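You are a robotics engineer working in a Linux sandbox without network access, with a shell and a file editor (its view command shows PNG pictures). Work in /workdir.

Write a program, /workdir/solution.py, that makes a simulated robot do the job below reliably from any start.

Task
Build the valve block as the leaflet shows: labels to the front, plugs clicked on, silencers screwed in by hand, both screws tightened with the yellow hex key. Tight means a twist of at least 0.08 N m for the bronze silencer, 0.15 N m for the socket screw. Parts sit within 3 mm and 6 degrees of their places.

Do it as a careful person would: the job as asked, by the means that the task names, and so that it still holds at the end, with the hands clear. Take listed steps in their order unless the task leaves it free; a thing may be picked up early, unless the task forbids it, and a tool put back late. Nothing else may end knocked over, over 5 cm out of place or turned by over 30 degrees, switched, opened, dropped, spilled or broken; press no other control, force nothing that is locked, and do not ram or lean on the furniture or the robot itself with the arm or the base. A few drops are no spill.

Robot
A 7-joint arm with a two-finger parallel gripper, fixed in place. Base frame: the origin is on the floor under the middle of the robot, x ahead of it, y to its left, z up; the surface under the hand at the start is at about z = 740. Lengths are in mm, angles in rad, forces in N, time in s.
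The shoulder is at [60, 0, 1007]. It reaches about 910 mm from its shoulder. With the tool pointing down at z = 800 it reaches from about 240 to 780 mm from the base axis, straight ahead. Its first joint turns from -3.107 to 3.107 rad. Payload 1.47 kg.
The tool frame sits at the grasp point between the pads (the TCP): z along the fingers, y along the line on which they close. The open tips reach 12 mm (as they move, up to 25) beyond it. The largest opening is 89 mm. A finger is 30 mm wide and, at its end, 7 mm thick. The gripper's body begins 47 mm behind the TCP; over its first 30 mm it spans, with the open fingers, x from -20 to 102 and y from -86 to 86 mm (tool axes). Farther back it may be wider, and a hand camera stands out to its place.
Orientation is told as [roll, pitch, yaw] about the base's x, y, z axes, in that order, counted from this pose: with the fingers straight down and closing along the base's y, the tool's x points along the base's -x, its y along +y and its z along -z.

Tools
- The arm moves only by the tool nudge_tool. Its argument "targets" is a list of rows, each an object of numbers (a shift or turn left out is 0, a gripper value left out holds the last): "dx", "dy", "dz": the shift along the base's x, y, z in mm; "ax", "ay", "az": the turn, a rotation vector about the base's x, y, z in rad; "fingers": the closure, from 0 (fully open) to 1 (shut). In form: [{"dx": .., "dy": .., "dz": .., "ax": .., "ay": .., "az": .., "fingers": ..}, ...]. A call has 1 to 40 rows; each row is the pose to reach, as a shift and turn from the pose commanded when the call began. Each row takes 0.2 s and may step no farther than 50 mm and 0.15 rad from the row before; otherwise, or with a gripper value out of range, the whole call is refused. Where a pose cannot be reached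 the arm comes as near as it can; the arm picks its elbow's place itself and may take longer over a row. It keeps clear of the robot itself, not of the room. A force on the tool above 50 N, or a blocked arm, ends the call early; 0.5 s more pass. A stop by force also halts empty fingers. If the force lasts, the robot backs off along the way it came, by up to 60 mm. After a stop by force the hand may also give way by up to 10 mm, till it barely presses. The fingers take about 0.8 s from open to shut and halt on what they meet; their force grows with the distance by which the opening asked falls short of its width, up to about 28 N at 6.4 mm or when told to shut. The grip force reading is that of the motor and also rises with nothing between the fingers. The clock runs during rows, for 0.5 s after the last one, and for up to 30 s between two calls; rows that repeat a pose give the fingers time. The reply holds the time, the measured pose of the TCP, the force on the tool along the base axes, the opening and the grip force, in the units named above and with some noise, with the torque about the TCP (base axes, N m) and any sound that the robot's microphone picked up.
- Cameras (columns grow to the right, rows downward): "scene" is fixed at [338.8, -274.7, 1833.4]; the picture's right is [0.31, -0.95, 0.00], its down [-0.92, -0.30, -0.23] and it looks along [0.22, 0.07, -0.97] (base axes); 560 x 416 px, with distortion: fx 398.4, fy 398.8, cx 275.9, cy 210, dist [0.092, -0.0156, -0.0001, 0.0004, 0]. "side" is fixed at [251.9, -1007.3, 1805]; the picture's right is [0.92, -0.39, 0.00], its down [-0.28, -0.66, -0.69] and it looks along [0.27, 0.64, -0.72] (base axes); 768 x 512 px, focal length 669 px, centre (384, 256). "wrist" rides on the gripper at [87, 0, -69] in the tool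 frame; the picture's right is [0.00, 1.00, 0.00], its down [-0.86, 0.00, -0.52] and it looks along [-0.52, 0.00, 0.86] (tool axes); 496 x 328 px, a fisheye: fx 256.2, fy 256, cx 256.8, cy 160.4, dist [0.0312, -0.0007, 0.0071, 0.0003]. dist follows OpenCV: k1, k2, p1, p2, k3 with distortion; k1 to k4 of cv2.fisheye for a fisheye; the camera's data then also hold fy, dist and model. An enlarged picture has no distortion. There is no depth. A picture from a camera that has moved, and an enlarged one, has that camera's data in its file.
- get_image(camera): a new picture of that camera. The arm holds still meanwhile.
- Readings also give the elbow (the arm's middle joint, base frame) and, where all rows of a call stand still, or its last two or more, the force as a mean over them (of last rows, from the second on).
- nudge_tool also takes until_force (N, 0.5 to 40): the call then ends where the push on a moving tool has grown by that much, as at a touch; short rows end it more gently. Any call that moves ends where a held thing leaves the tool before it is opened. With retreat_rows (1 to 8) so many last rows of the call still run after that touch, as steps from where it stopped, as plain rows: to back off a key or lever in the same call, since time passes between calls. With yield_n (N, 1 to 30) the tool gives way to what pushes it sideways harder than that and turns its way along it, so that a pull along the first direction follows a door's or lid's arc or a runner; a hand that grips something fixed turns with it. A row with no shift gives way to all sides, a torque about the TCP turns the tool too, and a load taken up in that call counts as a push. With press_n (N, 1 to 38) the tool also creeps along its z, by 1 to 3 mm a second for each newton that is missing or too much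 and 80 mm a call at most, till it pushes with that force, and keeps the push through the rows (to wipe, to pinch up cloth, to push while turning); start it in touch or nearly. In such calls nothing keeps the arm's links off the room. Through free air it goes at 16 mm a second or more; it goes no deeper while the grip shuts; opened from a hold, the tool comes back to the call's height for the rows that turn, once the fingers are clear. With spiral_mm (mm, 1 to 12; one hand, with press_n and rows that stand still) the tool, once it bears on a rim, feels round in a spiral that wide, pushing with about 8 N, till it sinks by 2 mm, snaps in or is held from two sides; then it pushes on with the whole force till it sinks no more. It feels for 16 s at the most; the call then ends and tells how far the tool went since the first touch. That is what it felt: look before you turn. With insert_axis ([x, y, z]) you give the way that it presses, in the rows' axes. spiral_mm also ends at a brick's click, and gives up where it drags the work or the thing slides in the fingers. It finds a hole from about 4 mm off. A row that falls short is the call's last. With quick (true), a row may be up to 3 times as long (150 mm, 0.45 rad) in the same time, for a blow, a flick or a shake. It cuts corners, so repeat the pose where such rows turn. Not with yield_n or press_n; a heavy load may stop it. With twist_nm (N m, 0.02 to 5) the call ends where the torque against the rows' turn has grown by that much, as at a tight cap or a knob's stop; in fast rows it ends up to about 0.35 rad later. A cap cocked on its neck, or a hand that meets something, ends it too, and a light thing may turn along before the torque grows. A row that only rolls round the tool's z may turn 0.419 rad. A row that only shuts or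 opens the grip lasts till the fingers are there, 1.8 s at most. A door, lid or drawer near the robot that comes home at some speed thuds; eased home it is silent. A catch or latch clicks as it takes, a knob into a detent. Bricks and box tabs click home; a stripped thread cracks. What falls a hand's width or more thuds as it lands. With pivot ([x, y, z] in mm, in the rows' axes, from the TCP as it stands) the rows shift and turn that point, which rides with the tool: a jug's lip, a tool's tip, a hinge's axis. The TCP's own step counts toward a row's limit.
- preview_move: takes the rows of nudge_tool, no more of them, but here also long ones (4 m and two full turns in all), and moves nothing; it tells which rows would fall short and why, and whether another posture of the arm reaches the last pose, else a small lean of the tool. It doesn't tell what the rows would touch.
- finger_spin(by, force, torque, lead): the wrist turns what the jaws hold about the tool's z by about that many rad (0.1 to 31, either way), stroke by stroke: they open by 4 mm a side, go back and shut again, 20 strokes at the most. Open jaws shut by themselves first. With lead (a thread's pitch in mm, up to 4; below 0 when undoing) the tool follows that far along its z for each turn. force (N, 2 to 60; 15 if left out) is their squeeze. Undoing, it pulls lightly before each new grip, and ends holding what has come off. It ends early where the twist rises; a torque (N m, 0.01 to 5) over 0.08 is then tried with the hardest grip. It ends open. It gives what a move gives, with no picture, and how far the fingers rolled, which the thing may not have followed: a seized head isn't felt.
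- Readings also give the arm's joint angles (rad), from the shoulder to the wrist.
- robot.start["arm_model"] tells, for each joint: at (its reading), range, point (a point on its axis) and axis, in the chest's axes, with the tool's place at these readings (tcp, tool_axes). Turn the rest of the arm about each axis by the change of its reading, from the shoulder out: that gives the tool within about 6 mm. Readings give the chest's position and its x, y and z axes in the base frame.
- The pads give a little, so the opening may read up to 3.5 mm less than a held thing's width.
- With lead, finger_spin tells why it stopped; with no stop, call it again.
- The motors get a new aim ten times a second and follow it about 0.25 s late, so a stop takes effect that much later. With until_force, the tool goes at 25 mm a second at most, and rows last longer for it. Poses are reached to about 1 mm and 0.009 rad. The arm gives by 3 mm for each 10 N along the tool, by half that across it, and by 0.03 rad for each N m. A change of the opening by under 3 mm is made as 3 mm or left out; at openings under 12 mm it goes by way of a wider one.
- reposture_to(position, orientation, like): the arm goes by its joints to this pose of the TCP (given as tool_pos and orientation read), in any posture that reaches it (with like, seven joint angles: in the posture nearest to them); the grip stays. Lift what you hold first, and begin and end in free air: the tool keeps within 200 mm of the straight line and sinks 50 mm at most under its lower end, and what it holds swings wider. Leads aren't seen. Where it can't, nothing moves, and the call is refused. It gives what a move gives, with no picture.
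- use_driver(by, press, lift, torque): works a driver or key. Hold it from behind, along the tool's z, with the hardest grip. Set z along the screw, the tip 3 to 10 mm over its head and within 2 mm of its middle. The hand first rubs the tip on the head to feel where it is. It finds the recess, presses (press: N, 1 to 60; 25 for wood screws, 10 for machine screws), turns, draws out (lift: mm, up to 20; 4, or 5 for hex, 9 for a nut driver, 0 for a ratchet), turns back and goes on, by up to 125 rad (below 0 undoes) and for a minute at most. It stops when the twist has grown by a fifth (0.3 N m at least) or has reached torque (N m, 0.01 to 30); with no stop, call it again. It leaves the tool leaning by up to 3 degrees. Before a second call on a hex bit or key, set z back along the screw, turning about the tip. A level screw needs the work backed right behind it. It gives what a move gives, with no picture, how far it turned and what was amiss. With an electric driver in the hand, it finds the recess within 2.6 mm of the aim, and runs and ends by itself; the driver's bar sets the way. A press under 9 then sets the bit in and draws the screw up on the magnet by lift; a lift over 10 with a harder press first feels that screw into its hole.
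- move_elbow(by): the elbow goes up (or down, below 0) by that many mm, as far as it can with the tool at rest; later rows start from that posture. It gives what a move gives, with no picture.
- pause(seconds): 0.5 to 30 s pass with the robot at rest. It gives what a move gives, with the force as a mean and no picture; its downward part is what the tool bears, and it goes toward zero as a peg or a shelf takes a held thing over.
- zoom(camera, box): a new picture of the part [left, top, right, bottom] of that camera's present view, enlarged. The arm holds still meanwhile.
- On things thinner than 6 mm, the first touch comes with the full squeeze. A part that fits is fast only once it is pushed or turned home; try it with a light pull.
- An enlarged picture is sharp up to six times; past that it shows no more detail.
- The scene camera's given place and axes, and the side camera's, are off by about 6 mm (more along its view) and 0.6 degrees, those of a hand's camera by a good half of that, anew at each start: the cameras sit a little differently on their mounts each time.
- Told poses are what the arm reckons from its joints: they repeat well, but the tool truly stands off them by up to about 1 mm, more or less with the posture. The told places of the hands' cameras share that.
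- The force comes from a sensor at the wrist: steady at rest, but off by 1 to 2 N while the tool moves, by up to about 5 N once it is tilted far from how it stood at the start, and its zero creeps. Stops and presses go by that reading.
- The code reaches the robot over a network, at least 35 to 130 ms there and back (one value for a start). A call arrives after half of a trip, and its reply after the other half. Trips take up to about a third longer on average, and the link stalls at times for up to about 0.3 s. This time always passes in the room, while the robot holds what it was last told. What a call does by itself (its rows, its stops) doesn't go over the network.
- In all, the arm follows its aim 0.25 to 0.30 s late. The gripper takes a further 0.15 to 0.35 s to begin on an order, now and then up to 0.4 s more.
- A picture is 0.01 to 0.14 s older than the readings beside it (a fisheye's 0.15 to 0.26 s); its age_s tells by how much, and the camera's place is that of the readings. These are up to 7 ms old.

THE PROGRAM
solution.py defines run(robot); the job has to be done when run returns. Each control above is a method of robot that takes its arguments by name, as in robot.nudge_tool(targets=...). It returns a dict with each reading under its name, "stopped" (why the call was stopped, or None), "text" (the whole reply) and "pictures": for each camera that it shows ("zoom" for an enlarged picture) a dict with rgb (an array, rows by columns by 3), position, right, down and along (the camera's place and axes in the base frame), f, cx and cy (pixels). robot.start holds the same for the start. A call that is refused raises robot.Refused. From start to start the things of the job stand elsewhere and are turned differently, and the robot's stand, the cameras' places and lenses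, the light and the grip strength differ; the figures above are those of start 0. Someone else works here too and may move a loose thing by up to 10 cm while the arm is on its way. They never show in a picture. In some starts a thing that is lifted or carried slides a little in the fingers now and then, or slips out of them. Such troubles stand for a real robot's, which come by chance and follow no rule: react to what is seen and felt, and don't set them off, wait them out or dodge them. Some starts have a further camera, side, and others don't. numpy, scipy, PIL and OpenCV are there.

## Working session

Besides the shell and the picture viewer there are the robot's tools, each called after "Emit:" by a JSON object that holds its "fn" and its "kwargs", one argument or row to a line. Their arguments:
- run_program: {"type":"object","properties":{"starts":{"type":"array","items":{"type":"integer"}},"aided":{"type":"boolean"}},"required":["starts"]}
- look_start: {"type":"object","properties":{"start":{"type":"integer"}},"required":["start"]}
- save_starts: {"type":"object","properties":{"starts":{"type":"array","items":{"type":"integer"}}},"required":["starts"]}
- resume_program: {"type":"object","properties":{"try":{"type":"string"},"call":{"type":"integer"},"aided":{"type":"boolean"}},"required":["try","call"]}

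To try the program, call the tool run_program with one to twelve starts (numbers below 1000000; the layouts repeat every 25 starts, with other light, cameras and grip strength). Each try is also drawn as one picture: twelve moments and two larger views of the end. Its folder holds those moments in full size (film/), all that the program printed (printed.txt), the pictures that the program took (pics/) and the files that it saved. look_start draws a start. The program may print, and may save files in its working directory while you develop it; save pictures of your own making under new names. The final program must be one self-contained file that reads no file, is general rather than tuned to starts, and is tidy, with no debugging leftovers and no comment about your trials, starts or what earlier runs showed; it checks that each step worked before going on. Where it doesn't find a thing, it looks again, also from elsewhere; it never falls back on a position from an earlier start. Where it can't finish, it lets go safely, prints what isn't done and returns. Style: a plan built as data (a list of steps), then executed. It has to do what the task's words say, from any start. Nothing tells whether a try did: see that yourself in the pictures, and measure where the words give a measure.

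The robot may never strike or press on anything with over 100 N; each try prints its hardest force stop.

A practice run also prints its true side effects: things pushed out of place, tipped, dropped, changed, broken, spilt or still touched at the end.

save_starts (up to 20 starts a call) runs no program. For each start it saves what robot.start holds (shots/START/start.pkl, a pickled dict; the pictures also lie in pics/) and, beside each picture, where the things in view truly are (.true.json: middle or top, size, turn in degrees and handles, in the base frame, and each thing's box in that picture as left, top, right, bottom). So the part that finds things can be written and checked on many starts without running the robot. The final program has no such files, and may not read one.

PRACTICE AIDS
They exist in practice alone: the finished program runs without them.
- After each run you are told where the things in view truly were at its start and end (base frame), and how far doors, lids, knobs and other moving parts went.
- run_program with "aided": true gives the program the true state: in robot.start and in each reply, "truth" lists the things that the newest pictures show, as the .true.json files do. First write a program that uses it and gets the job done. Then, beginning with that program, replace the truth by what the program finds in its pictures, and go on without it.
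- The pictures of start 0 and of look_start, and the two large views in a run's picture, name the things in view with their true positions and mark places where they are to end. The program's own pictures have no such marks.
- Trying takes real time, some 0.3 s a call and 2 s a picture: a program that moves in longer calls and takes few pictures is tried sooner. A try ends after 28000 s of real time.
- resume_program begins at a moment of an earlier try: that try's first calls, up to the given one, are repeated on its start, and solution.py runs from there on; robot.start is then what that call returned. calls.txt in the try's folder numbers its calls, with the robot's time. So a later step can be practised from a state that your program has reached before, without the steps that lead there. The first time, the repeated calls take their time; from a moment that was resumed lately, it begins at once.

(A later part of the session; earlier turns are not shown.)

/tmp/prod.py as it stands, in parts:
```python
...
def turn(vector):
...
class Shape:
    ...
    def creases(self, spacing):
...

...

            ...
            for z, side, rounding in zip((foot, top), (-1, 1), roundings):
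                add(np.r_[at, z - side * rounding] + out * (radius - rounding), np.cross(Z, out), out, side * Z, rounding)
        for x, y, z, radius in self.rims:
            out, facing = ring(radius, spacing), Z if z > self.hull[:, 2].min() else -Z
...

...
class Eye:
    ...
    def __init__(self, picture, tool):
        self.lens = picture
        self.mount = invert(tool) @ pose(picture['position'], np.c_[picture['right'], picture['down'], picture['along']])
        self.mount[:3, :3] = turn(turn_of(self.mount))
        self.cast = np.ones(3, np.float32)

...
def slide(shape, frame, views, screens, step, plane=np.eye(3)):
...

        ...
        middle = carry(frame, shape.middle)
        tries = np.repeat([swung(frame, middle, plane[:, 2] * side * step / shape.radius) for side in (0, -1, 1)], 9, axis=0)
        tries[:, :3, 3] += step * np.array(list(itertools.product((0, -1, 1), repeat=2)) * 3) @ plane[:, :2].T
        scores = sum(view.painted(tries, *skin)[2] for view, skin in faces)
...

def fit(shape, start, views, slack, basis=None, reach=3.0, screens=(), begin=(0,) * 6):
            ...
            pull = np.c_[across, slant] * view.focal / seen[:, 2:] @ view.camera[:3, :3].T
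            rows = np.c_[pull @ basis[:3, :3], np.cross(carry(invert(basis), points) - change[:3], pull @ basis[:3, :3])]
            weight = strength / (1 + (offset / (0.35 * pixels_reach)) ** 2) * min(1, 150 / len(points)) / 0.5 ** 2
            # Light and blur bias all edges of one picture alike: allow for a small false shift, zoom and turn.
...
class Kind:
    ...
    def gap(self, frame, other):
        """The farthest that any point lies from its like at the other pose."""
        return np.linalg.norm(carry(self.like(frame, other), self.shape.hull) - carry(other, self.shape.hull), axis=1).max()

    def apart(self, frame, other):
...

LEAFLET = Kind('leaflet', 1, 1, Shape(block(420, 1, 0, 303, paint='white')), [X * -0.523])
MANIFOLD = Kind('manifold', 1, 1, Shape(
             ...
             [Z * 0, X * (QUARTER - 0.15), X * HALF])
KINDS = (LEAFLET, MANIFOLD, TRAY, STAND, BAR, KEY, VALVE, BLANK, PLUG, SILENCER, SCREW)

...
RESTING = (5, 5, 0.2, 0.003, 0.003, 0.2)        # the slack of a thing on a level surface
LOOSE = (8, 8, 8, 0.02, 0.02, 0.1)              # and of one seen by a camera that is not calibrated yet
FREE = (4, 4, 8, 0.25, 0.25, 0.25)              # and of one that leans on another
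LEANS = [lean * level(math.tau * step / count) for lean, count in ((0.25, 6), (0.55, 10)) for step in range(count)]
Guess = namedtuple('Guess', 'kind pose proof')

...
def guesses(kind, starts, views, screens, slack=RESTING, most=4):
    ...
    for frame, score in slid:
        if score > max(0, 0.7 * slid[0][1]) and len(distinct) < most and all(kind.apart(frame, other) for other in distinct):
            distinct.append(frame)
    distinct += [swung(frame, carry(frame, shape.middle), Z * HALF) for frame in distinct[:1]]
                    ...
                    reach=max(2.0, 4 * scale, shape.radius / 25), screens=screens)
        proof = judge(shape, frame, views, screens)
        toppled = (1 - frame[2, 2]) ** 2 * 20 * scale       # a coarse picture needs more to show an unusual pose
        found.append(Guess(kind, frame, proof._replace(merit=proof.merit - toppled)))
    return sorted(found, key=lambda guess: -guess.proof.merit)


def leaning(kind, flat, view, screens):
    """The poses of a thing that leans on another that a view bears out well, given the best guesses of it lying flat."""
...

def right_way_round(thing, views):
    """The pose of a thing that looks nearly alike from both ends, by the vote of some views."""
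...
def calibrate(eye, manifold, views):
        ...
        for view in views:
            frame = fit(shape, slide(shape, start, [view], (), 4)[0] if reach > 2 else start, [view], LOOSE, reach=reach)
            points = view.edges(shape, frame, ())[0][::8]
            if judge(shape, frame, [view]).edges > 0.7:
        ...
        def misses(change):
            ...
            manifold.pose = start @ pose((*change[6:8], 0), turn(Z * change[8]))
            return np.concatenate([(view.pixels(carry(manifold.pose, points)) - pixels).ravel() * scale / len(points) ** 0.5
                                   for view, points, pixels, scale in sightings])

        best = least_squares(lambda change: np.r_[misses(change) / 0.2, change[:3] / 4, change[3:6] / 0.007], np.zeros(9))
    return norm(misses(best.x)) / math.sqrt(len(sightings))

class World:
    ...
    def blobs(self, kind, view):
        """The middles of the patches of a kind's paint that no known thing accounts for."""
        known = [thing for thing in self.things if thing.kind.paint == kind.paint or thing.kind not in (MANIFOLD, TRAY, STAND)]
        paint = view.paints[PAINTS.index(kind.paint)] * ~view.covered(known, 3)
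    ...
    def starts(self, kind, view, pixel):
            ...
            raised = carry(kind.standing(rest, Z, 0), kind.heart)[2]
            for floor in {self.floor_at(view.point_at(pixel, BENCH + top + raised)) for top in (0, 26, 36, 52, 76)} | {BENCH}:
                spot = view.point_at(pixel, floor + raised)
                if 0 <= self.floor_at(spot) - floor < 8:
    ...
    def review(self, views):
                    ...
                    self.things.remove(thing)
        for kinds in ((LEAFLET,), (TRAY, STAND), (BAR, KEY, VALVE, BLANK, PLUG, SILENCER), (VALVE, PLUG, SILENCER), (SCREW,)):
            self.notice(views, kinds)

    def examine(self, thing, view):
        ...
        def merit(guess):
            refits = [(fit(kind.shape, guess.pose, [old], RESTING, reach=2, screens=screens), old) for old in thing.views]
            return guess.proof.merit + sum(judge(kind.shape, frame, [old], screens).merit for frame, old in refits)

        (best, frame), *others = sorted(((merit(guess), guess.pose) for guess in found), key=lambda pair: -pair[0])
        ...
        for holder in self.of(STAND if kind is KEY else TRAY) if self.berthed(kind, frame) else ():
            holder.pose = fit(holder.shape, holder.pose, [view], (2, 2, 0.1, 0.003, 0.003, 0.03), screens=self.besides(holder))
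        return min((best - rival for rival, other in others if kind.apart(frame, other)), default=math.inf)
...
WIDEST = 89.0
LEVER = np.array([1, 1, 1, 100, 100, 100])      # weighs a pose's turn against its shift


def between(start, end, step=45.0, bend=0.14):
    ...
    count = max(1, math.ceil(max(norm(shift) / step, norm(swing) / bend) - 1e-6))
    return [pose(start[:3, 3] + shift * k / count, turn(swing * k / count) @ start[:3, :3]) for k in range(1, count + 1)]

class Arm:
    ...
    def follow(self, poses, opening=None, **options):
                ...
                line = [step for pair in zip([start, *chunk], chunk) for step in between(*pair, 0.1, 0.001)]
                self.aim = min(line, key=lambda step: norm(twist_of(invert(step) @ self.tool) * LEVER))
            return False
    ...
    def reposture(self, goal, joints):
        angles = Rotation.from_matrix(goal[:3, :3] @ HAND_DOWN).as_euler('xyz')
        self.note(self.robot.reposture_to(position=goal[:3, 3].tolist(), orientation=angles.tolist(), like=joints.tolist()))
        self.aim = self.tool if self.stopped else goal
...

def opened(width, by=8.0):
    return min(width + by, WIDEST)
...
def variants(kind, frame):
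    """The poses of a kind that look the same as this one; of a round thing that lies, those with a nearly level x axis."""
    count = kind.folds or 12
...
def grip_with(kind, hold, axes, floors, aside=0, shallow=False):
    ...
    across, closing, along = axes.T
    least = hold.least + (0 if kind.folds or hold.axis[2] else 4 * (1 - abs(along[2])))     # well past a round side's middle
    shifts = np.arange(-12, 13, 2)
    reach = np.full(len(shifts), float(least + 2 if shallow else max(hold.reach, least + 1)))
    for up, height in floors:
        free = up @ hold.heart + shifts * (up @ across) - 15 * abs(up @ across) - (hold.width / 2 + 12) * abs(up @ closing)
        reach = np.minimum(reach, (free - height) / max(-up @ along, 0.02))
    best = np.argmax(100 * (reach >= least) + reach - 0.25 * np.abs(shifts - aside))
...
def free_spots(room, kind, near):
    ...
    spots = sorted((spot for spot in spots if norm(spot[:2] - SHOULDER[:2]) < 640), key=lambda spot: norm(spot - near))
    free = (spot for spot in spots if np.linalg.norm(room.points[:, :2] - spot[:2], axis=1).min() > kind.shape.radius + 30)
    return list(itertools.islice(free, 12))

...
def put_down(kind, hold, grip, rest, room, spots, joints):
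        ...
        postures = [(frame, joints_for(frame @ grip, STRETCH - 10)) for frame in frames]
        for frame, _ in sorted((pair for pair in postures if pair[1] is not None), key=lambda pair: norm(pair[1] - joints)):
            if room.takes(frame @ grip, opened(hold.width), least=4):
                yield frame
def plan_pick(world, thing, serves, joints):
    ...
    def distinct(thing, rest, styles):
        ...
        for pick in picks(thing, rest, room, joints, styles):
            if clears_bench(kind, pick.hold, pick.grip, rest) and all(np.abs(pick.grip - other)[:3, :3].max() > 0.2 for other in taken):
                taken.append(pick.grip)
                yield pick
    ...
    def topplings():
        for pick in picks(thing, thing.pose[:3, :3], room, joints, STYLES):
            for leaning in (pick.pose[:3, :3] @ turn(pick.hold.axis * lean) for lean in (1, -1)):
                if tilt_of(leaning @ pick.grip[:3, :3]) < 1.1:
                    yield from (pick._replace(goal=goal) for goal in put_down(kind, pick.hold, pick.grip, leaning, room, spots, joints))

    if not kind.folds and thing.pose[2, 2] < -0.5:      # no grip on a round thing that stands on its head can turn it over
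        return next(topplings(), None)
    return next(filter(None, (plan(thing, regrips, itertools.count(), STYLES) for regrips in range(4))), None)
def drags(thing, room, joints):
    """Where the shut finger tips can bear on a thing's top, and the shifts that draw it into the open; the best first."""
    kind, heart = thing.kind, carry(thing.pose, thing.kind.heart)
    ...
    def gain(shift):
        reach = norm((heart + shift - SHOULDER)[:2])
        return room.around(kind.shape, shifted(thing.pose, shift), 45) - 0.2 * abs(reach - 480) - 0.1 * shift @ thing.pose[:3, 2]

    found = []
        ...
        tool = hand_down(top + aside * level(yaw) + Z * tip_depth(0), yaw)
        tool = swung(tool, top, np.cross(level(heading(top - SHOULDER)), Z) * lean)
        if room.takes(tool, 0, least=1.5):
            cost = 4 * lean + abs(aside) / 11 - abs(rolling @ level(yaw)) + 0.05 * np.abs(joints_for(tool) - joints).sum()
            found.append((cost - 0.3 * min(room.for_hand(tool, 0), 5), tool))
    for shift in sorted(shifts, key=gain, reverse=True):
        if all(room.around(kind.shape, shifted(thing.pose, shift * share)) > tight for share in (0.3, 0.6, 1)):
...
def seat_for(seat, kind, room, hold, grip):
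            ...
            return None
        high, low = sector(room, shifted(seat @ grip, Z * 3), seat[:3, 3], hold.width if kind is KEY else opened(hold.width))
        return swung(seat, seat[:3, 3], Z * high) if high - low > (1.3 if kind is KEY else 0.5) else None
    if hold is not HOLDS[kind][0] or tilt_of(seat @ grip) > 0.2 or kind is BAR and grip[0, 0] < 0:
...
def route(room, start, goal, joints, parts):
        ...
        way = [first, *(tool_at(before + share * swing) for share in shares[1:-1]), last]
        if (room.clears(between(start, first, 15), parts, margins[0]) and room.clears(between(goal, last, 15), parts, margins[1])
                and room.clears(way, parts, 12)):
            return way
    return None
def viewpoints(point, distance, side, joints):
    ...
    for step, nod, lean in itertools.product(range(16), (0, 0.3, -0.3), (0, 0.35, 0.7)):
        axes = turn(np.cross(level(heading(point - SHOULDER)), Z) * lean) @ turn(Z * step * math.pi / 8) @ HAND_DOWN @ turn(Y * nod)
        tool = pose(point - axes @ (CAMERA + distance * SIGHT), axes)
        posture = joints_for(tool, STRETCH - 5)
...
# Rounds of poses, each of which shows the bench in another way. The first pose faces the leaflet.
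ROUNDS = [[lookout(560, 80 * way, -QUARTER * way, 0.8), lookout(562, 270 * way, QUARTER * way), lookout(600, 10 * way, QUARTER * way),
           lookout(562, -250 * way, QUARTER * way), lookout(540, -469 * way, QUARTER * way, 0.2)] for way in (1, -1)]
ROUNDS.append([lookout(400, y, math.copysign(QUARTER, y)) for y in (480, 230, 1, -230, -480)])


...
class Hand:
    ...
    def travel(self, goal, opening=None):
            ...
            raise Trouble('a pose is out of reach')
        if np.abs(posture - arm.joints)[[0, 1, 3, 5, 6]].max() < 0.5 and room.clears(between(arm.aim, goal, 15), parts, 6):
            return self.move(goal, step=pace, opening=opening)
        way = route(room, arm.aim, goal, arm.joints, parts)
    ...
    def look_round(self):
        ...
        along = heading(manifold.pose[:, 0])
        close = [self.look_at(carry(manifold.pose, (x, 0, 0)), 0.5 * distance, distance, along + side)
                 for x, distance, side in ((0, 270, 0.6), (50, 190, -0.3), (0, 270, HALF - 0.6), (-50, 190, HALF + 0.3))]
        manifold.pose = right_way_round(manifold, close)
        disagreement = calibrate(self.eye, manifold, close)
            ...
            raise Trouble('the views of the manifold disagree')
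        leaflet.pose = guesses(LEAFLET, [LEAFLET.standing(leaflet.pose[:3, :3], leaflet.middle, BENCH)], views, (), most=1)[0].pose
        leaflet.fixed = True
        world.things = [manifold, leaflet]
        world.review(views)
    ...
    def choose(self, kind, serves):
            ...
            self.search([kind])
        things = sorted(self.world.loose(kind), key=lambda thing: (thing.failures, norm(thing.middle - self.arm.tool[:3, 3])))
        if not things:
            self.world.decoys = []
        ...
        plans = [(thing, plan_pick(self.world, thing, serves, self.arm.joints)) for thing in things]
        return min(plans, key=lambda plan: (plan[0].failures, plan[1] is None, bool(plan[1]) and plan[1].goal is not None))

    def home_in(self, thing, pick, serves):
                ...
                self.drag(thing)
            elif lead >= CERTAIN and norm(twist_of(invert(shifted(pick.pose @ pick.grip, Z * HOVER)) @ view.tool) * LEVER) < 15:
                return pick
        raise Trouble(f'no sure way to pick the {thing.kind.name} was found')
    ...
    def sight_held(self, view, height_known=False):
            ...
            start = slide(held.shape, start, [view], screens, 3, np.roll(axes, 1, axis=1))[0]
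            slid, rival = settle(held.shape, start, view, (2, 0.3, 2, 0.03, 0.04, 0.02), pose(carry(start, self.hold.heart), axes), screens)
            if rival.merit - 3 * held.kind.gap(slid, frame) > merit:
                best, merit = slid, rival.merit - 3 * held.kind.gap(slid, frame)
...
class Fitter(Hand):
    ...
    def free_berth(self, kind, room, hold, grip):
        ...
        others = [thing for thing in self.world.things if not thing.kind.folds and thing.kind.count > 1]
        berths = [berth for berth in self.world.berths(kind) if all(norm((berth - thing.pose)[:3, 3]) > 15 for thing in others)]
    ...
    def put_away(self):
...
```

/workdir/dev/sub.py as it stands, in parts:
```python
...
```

```bash
cd /workdir; cp -r src dev/bak/src036; cat > /tmp/e2.py <<'E'
exec(open('/workdir/dev/sub.py').read())
def br(f,a,b,ind):
    """break between a and b"""
    sub(f,a+' '+b,a+'\n'+' '*ind+b)
sub('b_shape',"""                add(np.r_[at, z - side * rounding] + out * (radius - rounding), np.cross(Z, out), out, side * Z, rounding)
""","""                cores = np.r_[at, z - side * rounding] + out * (radius - rounding)
                add(cores, np.cross(Z, out), out, side * Z, rounding)
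""")
sub('d_view',"""        self.mount = invert(tool) @ pose(picture['position'], np.c_[picture['right'], picture['down'], picture['along']])
""","""        axes = np.c_[picture['right'], picture['down'], picture['along']]
        self.mount = invert(tool) @ pose(picture['position'], axes)
""")
sub('d_view',"""        tries = np.repeat([swung(frame, middle, plane[:, 2] * side * step / shape.radius) for side in (0, -1, 1)], 9, axis=0)
""","""        turned = [swung(frame, middle, plane[:, 2] * side * step / shape.radius) for side in (0, -1, 1)]
        tries = np.repeat(turned, 9, axis=0)
""")
sub('d_view',"""            rows = np.c_[pull @ basis[:3, :3], np.cross(carry(invert(basis), points) - change[:3], pull @ basis[:3, :3])]
""","""            local = pull @ basis[:3, :3]
            rows = np.c_[local, np.cross(carry(invert(basis), points) - change[:3], local)]
""")
sub('e_kinds',"""        return np.linalg.norm(carry(self.like(frame, other), self.shape.hull) - carry(other, self.shape.hull), axis=1).max()
""","""        hull = self.shape.hull
        return np.linalg.norm(carry(self.like(frame, other), hull) - carry(other, hull), axis=1).max()
""")
cut('e_kinds',"LEAFLET = Kind(","KINDS = (","""LEAFLET = Kind('leaflet', 1, 1, Shape(block(420, 1, 0, 303, paint='white')), rests=[X * -0.523])
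MANIFOLD = Kind('manifold', 1, 1, Shape(
    block(280, 104, -30.1, -30, paint='navy'), block(240, 69.5, -30, -0.05, paint='mirror'), block(240, 69.5, -0.05, 0),
    *(rod(radius, 0, 7, (x, y), paint='brass') for x in STATIONS for y, radius in ((-14, 4), (14, 2.5))),
    *(rod(8.8, 0, 37.6, post) for post in POSTS),
    rims=[(*port, 0, 5.75) for port in PORTS] + [(*post, 37.6, 4.25) for post in POSTS]
    + [(x, y, -26, 3.4) for x in (-130, 130) for y in (-42, 42)]), feet=5.9)
TRAY = Kind('parts holder', 1, 2, Shape(block(170, 50, -25, 0, paint='white')), feet=1)
STAND = Kind('key holder', 1, 4, Shape(block(63.8, 63.8, -48, 0, paint='white'), rims=[(0, 0, 0, 4.6)]), feet=4)
BAR = Kind('clamp bar', 1, 2, Shape(
    block(184, 26, 0, 14, paint='yellow'), rims=[(x, 0, *mouth) for x in (-78, 78) for mouth in ((14, 4.5), (0, 9.2))]),
    rests=[Z * 0, X * QUARTER, X * HALF, Y * -QUARTER])
KEY = Kind('hex key', 1, 2, Shape(
    block(76, 15.9, 88.4, 106, rounding=3.9, paint='yellow'), rod(3.3, 1.6, 88.4, paint='black')),
    rests=[X * (QUARTER - 0.05), Y * (QUARTER - 0.362)])
VALVE = Kind('valve', 3, 1, Shape(
    block(21.66, 27.6, 0, 34, (0, -12), 0.5, 'blue'), block(21.66, 24, 0, 34, (0, 13.8), 0.5, 'black'),
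    block(9.6, 7.6, 34, 40.5, (0, 14), paint='brass'), LABEL, rims=PIN_HOLES),
    rests=[*ON_SIDES, X * (HALF - 0.17)])
BLANK = Kind('blanking block', 1, 1, Shape(
    block(21.66, 51.6, 0, 34, rounding=0.5, paint='red'), LABEL, rims=PIN_HOLES),
    rests=[*ON_SIDES, X * HALF])
PLUG = Kind('plug', 3, 2, Shape(
    block(17.8, 19.9, 0, 24, rounding=1.6, paint='orange'), rod(3, 24, 26, rounding=(0, 0.8)),
    block(10.6, 8.6, -0.05, 0.05, paint='orange')),
    rests=[Z * 0, Y * QUARTER, X * QUARTER, Y * (HALF - 0.3), X * (HALF - 0.27)])
SILENCER = Kind('silencer', 2, 0, Shape(
    rod(8.95, 6, 30, paint='bronze'), rod(7.5, 10, 32.1, paint='bronze'), rod(9.95, 0, 6, paint='brass'),
    rod(5, -7, 0, paint='brass')),
    rests=[Z * 0, X * (QUARTER + 0.04), X * HALF])
SCREW = Kind('screw', 2, 0, Shape(
    rod(6.45, 0, 8, rounding=(0.5, 0.5), paint='black'), rod(3.9, -17, 0, paint='black')),
    rests=[Z * 0, X * (QUARTER - 0.15), X * HALF])
""")
sub('f_world',"""        if score > max(0, 0.7 * slid[0][1]) and len(distinct) < most and all(kind.apart(frame, other) for other in distinct):
""","""        promising = score > max(0, 0.7 * slid[0][1])
        if promising and len(distinct) < most and all(kind.apart(frame, other) for other in distinct):
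""")
cut('f_world',"def leaning(","def right_way_round",'''def handicapped(guess, by):
    return guess._replace(proof=guess.proof._replace(merit=guess.proof.merit - by))


def leaning(kind, flat, view, screens):
    """The leaning poses of a thing that a view bears out well, given the best guesses of it lying flat."""
    flat = [guess.pose for guess in flat if guess.proof.paint > 0.6]
    starts = [swung(frame, carry(frame, kind.heart), lean) for frame in flat for lean in LEANS]
    found = guesses(kind, starts, [view], screens, FREE, 8)
    found = guesses(kind, [guess.pose for guess in found[:3]], [view], screens, FREE)
    return [handicapped(guess, 15) for guess in found if guess.proof.edges > 0.7]


''')
sub('f_world',"""        proof = judge(shape, frame, views, screens)
        toppled = (1 - frame[2, 2]) ** 2 * 20 * scale       # a coarse picture needs more to show an unusual pose
        found.append(Guess(kind, frame, proof._replace(merit=proof.merit - toppled)))
""","""        toppled = (1 - frame[2, 2]) ** 2 * 20 * scale       # a coarse picture needs more to show an unusual pose
        found.append(handicapped(Guess(kind, frame, judge(shape, frame, views, screens)), toppled))
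""")
sub('f_world',"""            frame = fit(shape, slide(shape, start, [view], (), 4)[0] if reach > 2 else start, [view], LOOSE, reach=reach)
""","""            frame = slide(shape, start, [view], (), 4)[0] if reach > 2 else start
            frame = fit(shape, frame, [view], LOOSE, reach=reach)
""")
sub('f_world',"""            return np.concatenate([(view.pixels(carry(manifold.pose, points)) - pixels).ravel() * scale / len(points) ** 0.5
                                   for view, points, pixels, scale in sightings])

        best = least_squares(lambda change: np.r_[misses(change) / 0.2, change[:3] / 4, change[3:6] / 0.007], np.zeros(9))
""","""            return np.vstack([(view.pixels(carry(manifold.pose, points)) - pixels) * scale / len(points) ** 0.5
                              for view, points, pixels, scale in sightings]).ravel()

        def strains(change):
            return np.r_[misses(change) / 0.2, change[:3] / 4, change[3:6] / 0.007]

        best = least_squares(strains, np.zeros(9))
""")
br('f_world',"known = [thing for thing in self.things","if thing.kind.paint",17)
sub('f_world',"""            for floor in {self.floor_at(view.point_at(pixel, BENCH + top + raised)) for top in (0, 26, 36, 52, 76)} | {BENCH}:
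""","""            floors = {self.floor_at(view.point_at(pixel, BENCH + top + raised)) for top in (0, 26, 36, 52, 76)}
            for floor in floors | {BENCH}:
""")
sub('f_world',"""        for kinds in ((LEAFLET,), (TRAY, STAND), (BAR, KEY, VALVE, BLANK, PLUG, SILENCER), (VALVE, PLUG, SILENCER), (SCREW,)):
""","""        for kinds in NOTICING_ORDER:
""")
sub('f_world',"Guess = namedtuple(","""# What may hide or hold other things is looked for first, and parts of one paint twice, as they may hide each other.
NOTICING_ORDER = ((LEAFLET,), (TRAY, STAND), (BAR, KEY, VALVE, BLANK, PLUG, SILENCER), (VALVE, PLUG, SILENCER), (SCREW,))
Guess = namedtuple(""".replace("NOTICING_ORDER","TURNS") if 0 else """# What may hide or hold other things is looked for first, and like parts twice, as one may hide another.
BY_TURNS = ((LEAFLET,), (TRAY, STAND), (BAR, KEY, VALVE, BLANK, PLUG, SILENCER), (VALVE, PLUG, SILENCER), (SCREW,))
Guess = namedtuple(""")
sub('f_world',"in NOTICING_ORDER:","in BY_TURNS:")
sub('f_world',"""            refits = [(fit(kind.shape, guess.pose, [old], RESTING, reach=2, screens=screens), old) for old in thing.views]
            return guess.proof.merit + sum(judge(kind.shape, frame, [old], screens).merit for frame, old in refits)
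""","""            refits = [fit(kind.shape, guess.pose, [old], RESTING, reach=2, screens=screens) for old in thing.views]
            earlier = [judge(kind.shape, refit, [old], screens).merit for refit, old in zip(refits, thing.views)]
            return guess.proof.merit + sum(earlier)
""")
sub('f_world',"(2, 2, 0.1, 0.003, 0.003, 0.03), screens=self.besides(holder))","KNOWN, screens=self.besides(holder))")
sub('f_world',"LOOSE = (8,","KNOWN = (2, 2, 0.1, 0.003, 0.003, 0.03)         # of one whose place is known well\nLOOSE = (8,")
sub('f_world',"# and of one seen by","# of one seen by")
br('g_arm',"@ start[:3, :3])","for k in range(1, count + 1)]",12)
br('g_arm',"orientation=angles.tolist(),","like=joints.tolist()))",42)
sub('h_plan',"look the same as this one; of a round thing that lies, those with a nearly level x axis.","look the same as this one; of a lying round thing, those with a nearly level x.")
sub('h_plan',"""    least = hold.least + (0 if kind.folds or hold.axis[2] else 4 * (1 - abs(along[2])))     # well past a round side's middle
""","""    round_side = not (kind.folds or hold.axis[2])       # the pads must reach well past its middle
    least = hold.least + 4 * (1 - abs(along[2])) * round_side
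""")
sub('h_plan',"""        free = up @ hold.heart + shifts * (up @ across) - 15 * abs(up @ across) - (hold.width / 2 + 12) * abs(up @ closing)
""","""        corner = 15 * abs(up @ across) + (hold.width / 2 + 12) * abs(up @ closing)
        free = up @ hold.heart + shifts * (up @ across) - corner
""")
sub('h_plan',"""    free = (spot for spot in spots if np.linalg.norm(room.points[:, :2] - spot[:2], axis=1).min() > kind.shape.radius + 30)
""","""    needed = kind.shape.radius + 30
    free = (spot for spot in spots if np.linalg.norm(room.points[:, :2] - spot[:2], axis=1).min() > needed)
""")
sub('h_plan',"""        for frame, _ in sorted((pair for pair in postures if pair[1] is not None), key=lambda pair: norm(pair[1] - joints)):
""","""        reachable = [(frame, norm(posture - joints)) for frame, posture in postures if posture is not None]
        for frame, _ in sorted(reachable, key=lambda pair: pair[1]):
""")
sub('h_plan',"""            if clears_bench(kind, pick.hold, pick.grip, rest) and all(np.abs(pick.grip - other)[:3, :3].max() > 0.2 for other in taken):
""","""            new = all(np.abs(pick.grip - other)[:3, :3].max() > 0.2 for other in taken)
            if new and clears_bench(kind, pick.hold, pick.grip, rest):
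""")
sub('h_plan',"""            for leaning in (pick.pose[:3, :3] @ turn(pick.hold.axis * lean) for lean in (1, -1)):
                if tilt_of(leaning @ pick.grip[:3, :3]) < 1.1:
                    yield from (pick._replace(goal=goal) for goal in put_down(kind, pick.hold, pick.grip, leaning, room, spots, joints))

    if not kind.folds and thing.pose[2, 2] < -0.5:      # no grip on a round thing that stands on its head can turn it over
""","""            for tipped in (pick.pose[:3, :3] @ turn(pick.hold.axis * lean) for lean in (1, -1)):
                if tilt_of(tipped @ pick.grip[:3, :3]) < 1.1:
                    for goal in put_down(kind, pick.hold, pick.grip, tipped, room, spots, joints):
                        yield pick._replace(goal=goal)

    if not kind.folds and thing.pose[2, 2] < -0.5:      # no grip can turn a round thing over that stands on its head
""")
sub('h_plan',"Where the shut finger tips can bear on a thing's top, and the shifts that draw it into the open; the best first.","Where the shut finger tips can bear on a thing's top, with shifts that draw it into the open; the best first.")
sub('h_plan',"""        reach = norm((heart + shift - SHOULDER)[:2])
        return room.around(kind.shape, shifted(thing.pose, shift), 45) - 0.2 * abs(reach - 480) - 0.1 * shift @ thing.pose[:3, 2]
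""","""        reach, free = norm((heart + shift - SHOULDER)[:2]), room.around(kind.shape, shifted(thing.pose, shift), 45)
        return free - 0.2 * abs(reach - 480) - 0.1 * shift @ thing.pose[:3, 2]
""")
sub('h_plan',"""            cost = 4 * lean + abs(aside) / 11 - abs(rolling @ level(yaw)) + 0.05 * np.abs(joints_for(tool) - joints).sum()
            found.append((cost - 0.3 * min(room.for_hand(tool, 0), 5), tool))
""","""            cost = 4 * lean + abs(aside) / 11 - abs(rolling @ level(yaw)) - 0.3 * min(room.for_hand(tool, 0), 5)
            found.append((cost + 0.05 * np.abs(joints_for(tool) - joints).sum(), tool))
""")
sub('h_plan',"""        high, low = sector(room, shifted(seat @ grip, Z * 3), seat[:3, 3], hold.width if kind is KEY else opened(hold.width))
""","""        opening = hold.width if kind is KEY else opened(hold.width)
        high, low = sector(room, shifted(seat @ grip, Z * 3), seat[:3, 3], opening)
""")
sub('h_plan',"""        if (room.clears(between(start, first, 15), parts, margins[0]) and room.clears(between(goal, last, 15), parts, margins[1])
                and room.clears(way, parts, 12)):
""","""        legs = (between(start, first, 15), between(goal, last, 15), way)
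        if all(room.clears(leg, parts, margin) for leg, margin in zip(legs, (*margins, 12))):
""")
sub('h_plan',"""        axes = turn(np.cross(level(heading(point - SHOULDER)), Z) * lean) @ turn(Z * step * math.pi / 8) @ HAND_DOWN @ turn(Y * nod)
""","""        axes = turn(outward(point) * lean) @ turn(Z * step * math.pi / 8) @ HAND_DOWN @ turn(Y * nod)
""")
sub('h_plan',"swung(tool, top, np.cross(level(heading(top - SHOULDER)), Z) * lean)","swung(tool, top, outward(top) * lean)")
sub('h_plan',"def opened(",'''def outward(point):
    """The axis of the turn that makes a hand over this point reach away from the shoulder."""
    return np.cross(level(heading(point - SHOULDER)), Z)


def opened(''')
cut('i_hand',"ROUNDS = [[","ROUNDS.append","""ROUNDS = [[lookout(560, 80 * way, -QUARTER * way, 0.8), lookout(562, 270 * way, QUARTER * way),
           lookout(600, 10 * way, QUARTER * way), lookout(562, -250 * way, QUARTER * way),
           lookout(540, -469 * way, QUARTER * way, 0.2)] for way in (1, -1)]
""")
sub('i_hand',"""        if np.abs(posture - arm.joints)[[0, 1, 3, 5, 6]].max() < 0.5 and room.clears(between(arm.aim, goal, 15), parts, 6):
""","""        near = np.abs(posture - arm.joints)[[0, 1, 3, 5, 6]].max() < 0.5
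        if near and room.clears(between(arm.aim, goal, 15), parts, 6):
""")
sub('i_hand',"""        close = [self.look_at(carry(manifold.pose, (x, 0, 0)), 0.5 * distance, distance, along + side)
                 for x, distance, side in ((0, 270, 0.6), (50, 190, -0.3), (0, 270, HALF - 0.6), (-50, 190, HALF + 0.3))]
""","""        looks = ((0, 270, 0.6), (50, 190, -0.3), (0, 270, HALF - 0.6), (-50, 190, HALF + 0.3))
        close = [self.look_at(carry(manifold.pose, (x, 0, 0)), far / 2, far, along + side) for x, far, side in looks]
""")
sub('i_hand',"""        leaflet.pose = guesses(LEAFLET, [LEAFLET.standing(leaflet.pose[:3, :3], leaflet.middle, BENCH)], views, (), most=1)[0].pose
        leaflet.fixed = True
""","""        standing = LEAFLET.standing(leaflet.pose[:3, :3], leaflet.middle, BENCH)
        leaflet.pose, leaflet.fixed = guesses(LEAFLET, [standing], views, (), most=1)[0].pose, True
""")
sub('i_hand',"""        things = sorted(self.world.loose(kind), key=lambda thing: (thing.failures, norm(thing.middle - self.arm.tool[:3, 3])))
""","""        things = sorted(self.world.loose(kind), key=lambda thing: norm(thing.middle - self.arm.tool[:3, 3]))
""")
sub('i_hand',"""        return min(plans, key=lambda plan: (plan[0].failures, plan[1] is None, bool(plan[1]) and plan[1].goal is not None))
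""","""        return min(plans, key=lambda plan: (plan[0].failures, not plan[1], not plan[1] or plan[1].goal is not None))
""")
sub('i_hand',"""            elif lead >= CERTAIN and norm(twist_of(invert(shifted(pick.pose @ pick.grip, Z * HOVER)) @ view.tool) * LEVER) < 15:
""","""            elif lead >= CERTAIN and way_between(shifted(pick.pose @ pick.grip, Z * HOVER), view.tool) < 15:
""")
sub('g_arm',"key=lambda step: norm(twist_of(invert(step) @ self.tool) * LEVER))","key=lambda step: way_between(step, self.tool))")
sub('g_arm',"LEVER = np.array([1, 1, 1, 100, 100, 100])      # weighs a pose's turn against its shift\n",'''

def way_between(frame, other):
    """How far two poses differ, with a turn counted as it shows 100 mm away."""
    return norm(twist_of(invert(frame) @ other) * (1, 1, 1, 100, 100, 100))
''')
sub('i_hand',"""            slid, rival = settle(held.shape, start, view, (2, 0.3, 2, 0.03, 0.04, 0.02), pose(carry(start, self.hold.heart), axes), screens)
""","""            basis = pose(carry(start, self.hold.heart), axes)
            slid, rival = settle(held.shape, start, view, (2, 0.3, 2, 0.03, 0.04, 0.02), basis, screens)
""")
br('j_work',"berths = [berth for berth in self.world.berths(kind)","if all(norm",18)
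sub('j_work',"""            arrived = arm.follow([swung(start, axis, Z * -each) for each in angles], twist_nm=0.07 if gone >= wary else 0.3)
""","""            rows = [swung(start, axis, Z * -each) for each in angles]
            arrived = arm.follow(rows, twist_nm=0.07 if gone >= wary else 0.3)
""")
br('j_work',"110 + radius, along + side)","for side in (0.7, HALF - 0.7)]",17)
sub('j_work',"""        base = min((thing for thing in world.of(way.base) if thing.fixed), key=lambda thing: norm((thing.pose - seat)[:3, 3]))
""","""        bases = [thing for thing in world.of(way.base) if thing.fixed]
        base = min(bases, key=lambda thing: norm((thing.pose - seat)[:3, 3]))
""")
sub('j_work',"""            gone, _ = self.wind(seen[:3, 3], min(self.stroke(seat, opened(self.hold.width)), 3.0), THREADS[kind].twist, 0.14)
""","""            angle = min(self.stroke(seat, opened(self.hold.width)), 3.0)
            gone, _ = self.wind(seen[:3, 3], angle, THREADS[kind].twist, 0.14)
""")
sub('j_work',"""            axis = settle(kind.shape, thing.pose, self.photo(thing.middle, 40), LOCAL, screens=self.world.besides(thing))[0][:3, 3]
""","""            view = self.photo(thing.middle, 40)
            axis = settle(kind.shape, thing.pose, view, LOCAL, screens=self.world.besides(thing))[0][:3, 3]
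""")
sub('j_work',"""                gone, tight = self.wind(axis, min(high - low, to_go), thread.twist / 2 if proud else thread.twist, 0.14 if proud else 0.1)
""","""                gone, tight = self.wind(axis, min(high - low, to_go), goal, step)
""")
sub('j_work',"""        room = Room(self.world.besides(thing))
        high, low = sector(room, hand_down(""","""        goal, step = (thread.twist / 2, 0.14) if proud else (thread.twist, 0.1)
        room = Room(self.world.besides(thing))
        high, low = sector(room, hand_down(""")
sub('j_work',"""        if world.examine(key, self.photo(key.middle, key.shape.radius + 22)) is None or not world.berthed(KEY, key.pose):
""","""        view = self.photo(key.middle, key.shape.radius + 22)
        if world.examine(key, view) is None or not world.berthed(KEY, key.pose):
""")
sub('j_work',"""            leaning = rest @ turn(self.hold.axis * lean)
            if abs(rest[2] @ self.hold.axis) < 0.05 and clears_bench(kind, self.hold, grip, leaning):
                for goal in put_down(kind, self.hold, grip, leaning, room, spots, self.arm.joints):""","""            tipped = rest @ turn(self.hold.axis * lean)
            if abs(rest[2] @ self.hold.axis) < 0.05 and clears_bench(kind, self.hold, grip, tipped):
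                for goal in put_down(kind, self.hold, grip, tipped, room, spots, self.arm.joints):""")
E
python3 /tmp/e2.py && python3 dev/build.py prod out=/tmp/prod.py; awk 'length>120 {print FILENAME":"FNR": "length": "$0}' src/*.py | grep -v "# dev$" | cut -c1-200; grep -n LEVER src/*.py dev/*.py
```

```text
2088 lines
unused: [] []
long lines: 0
```

```bash
cd /workdir; python3 dev/build.py; tail -3 solution.py; grep -n "^RESUME" solution.py
```

```text
2173 lines
        pickle.dump(_state(fitter), open('state%02d.pkl' % (number + 1), 'wb')); print('done')
    except Exception:
        trace(traceback.format_exc()); raise
2110:RESUME, LAST, SKIP = None, None, ()
```

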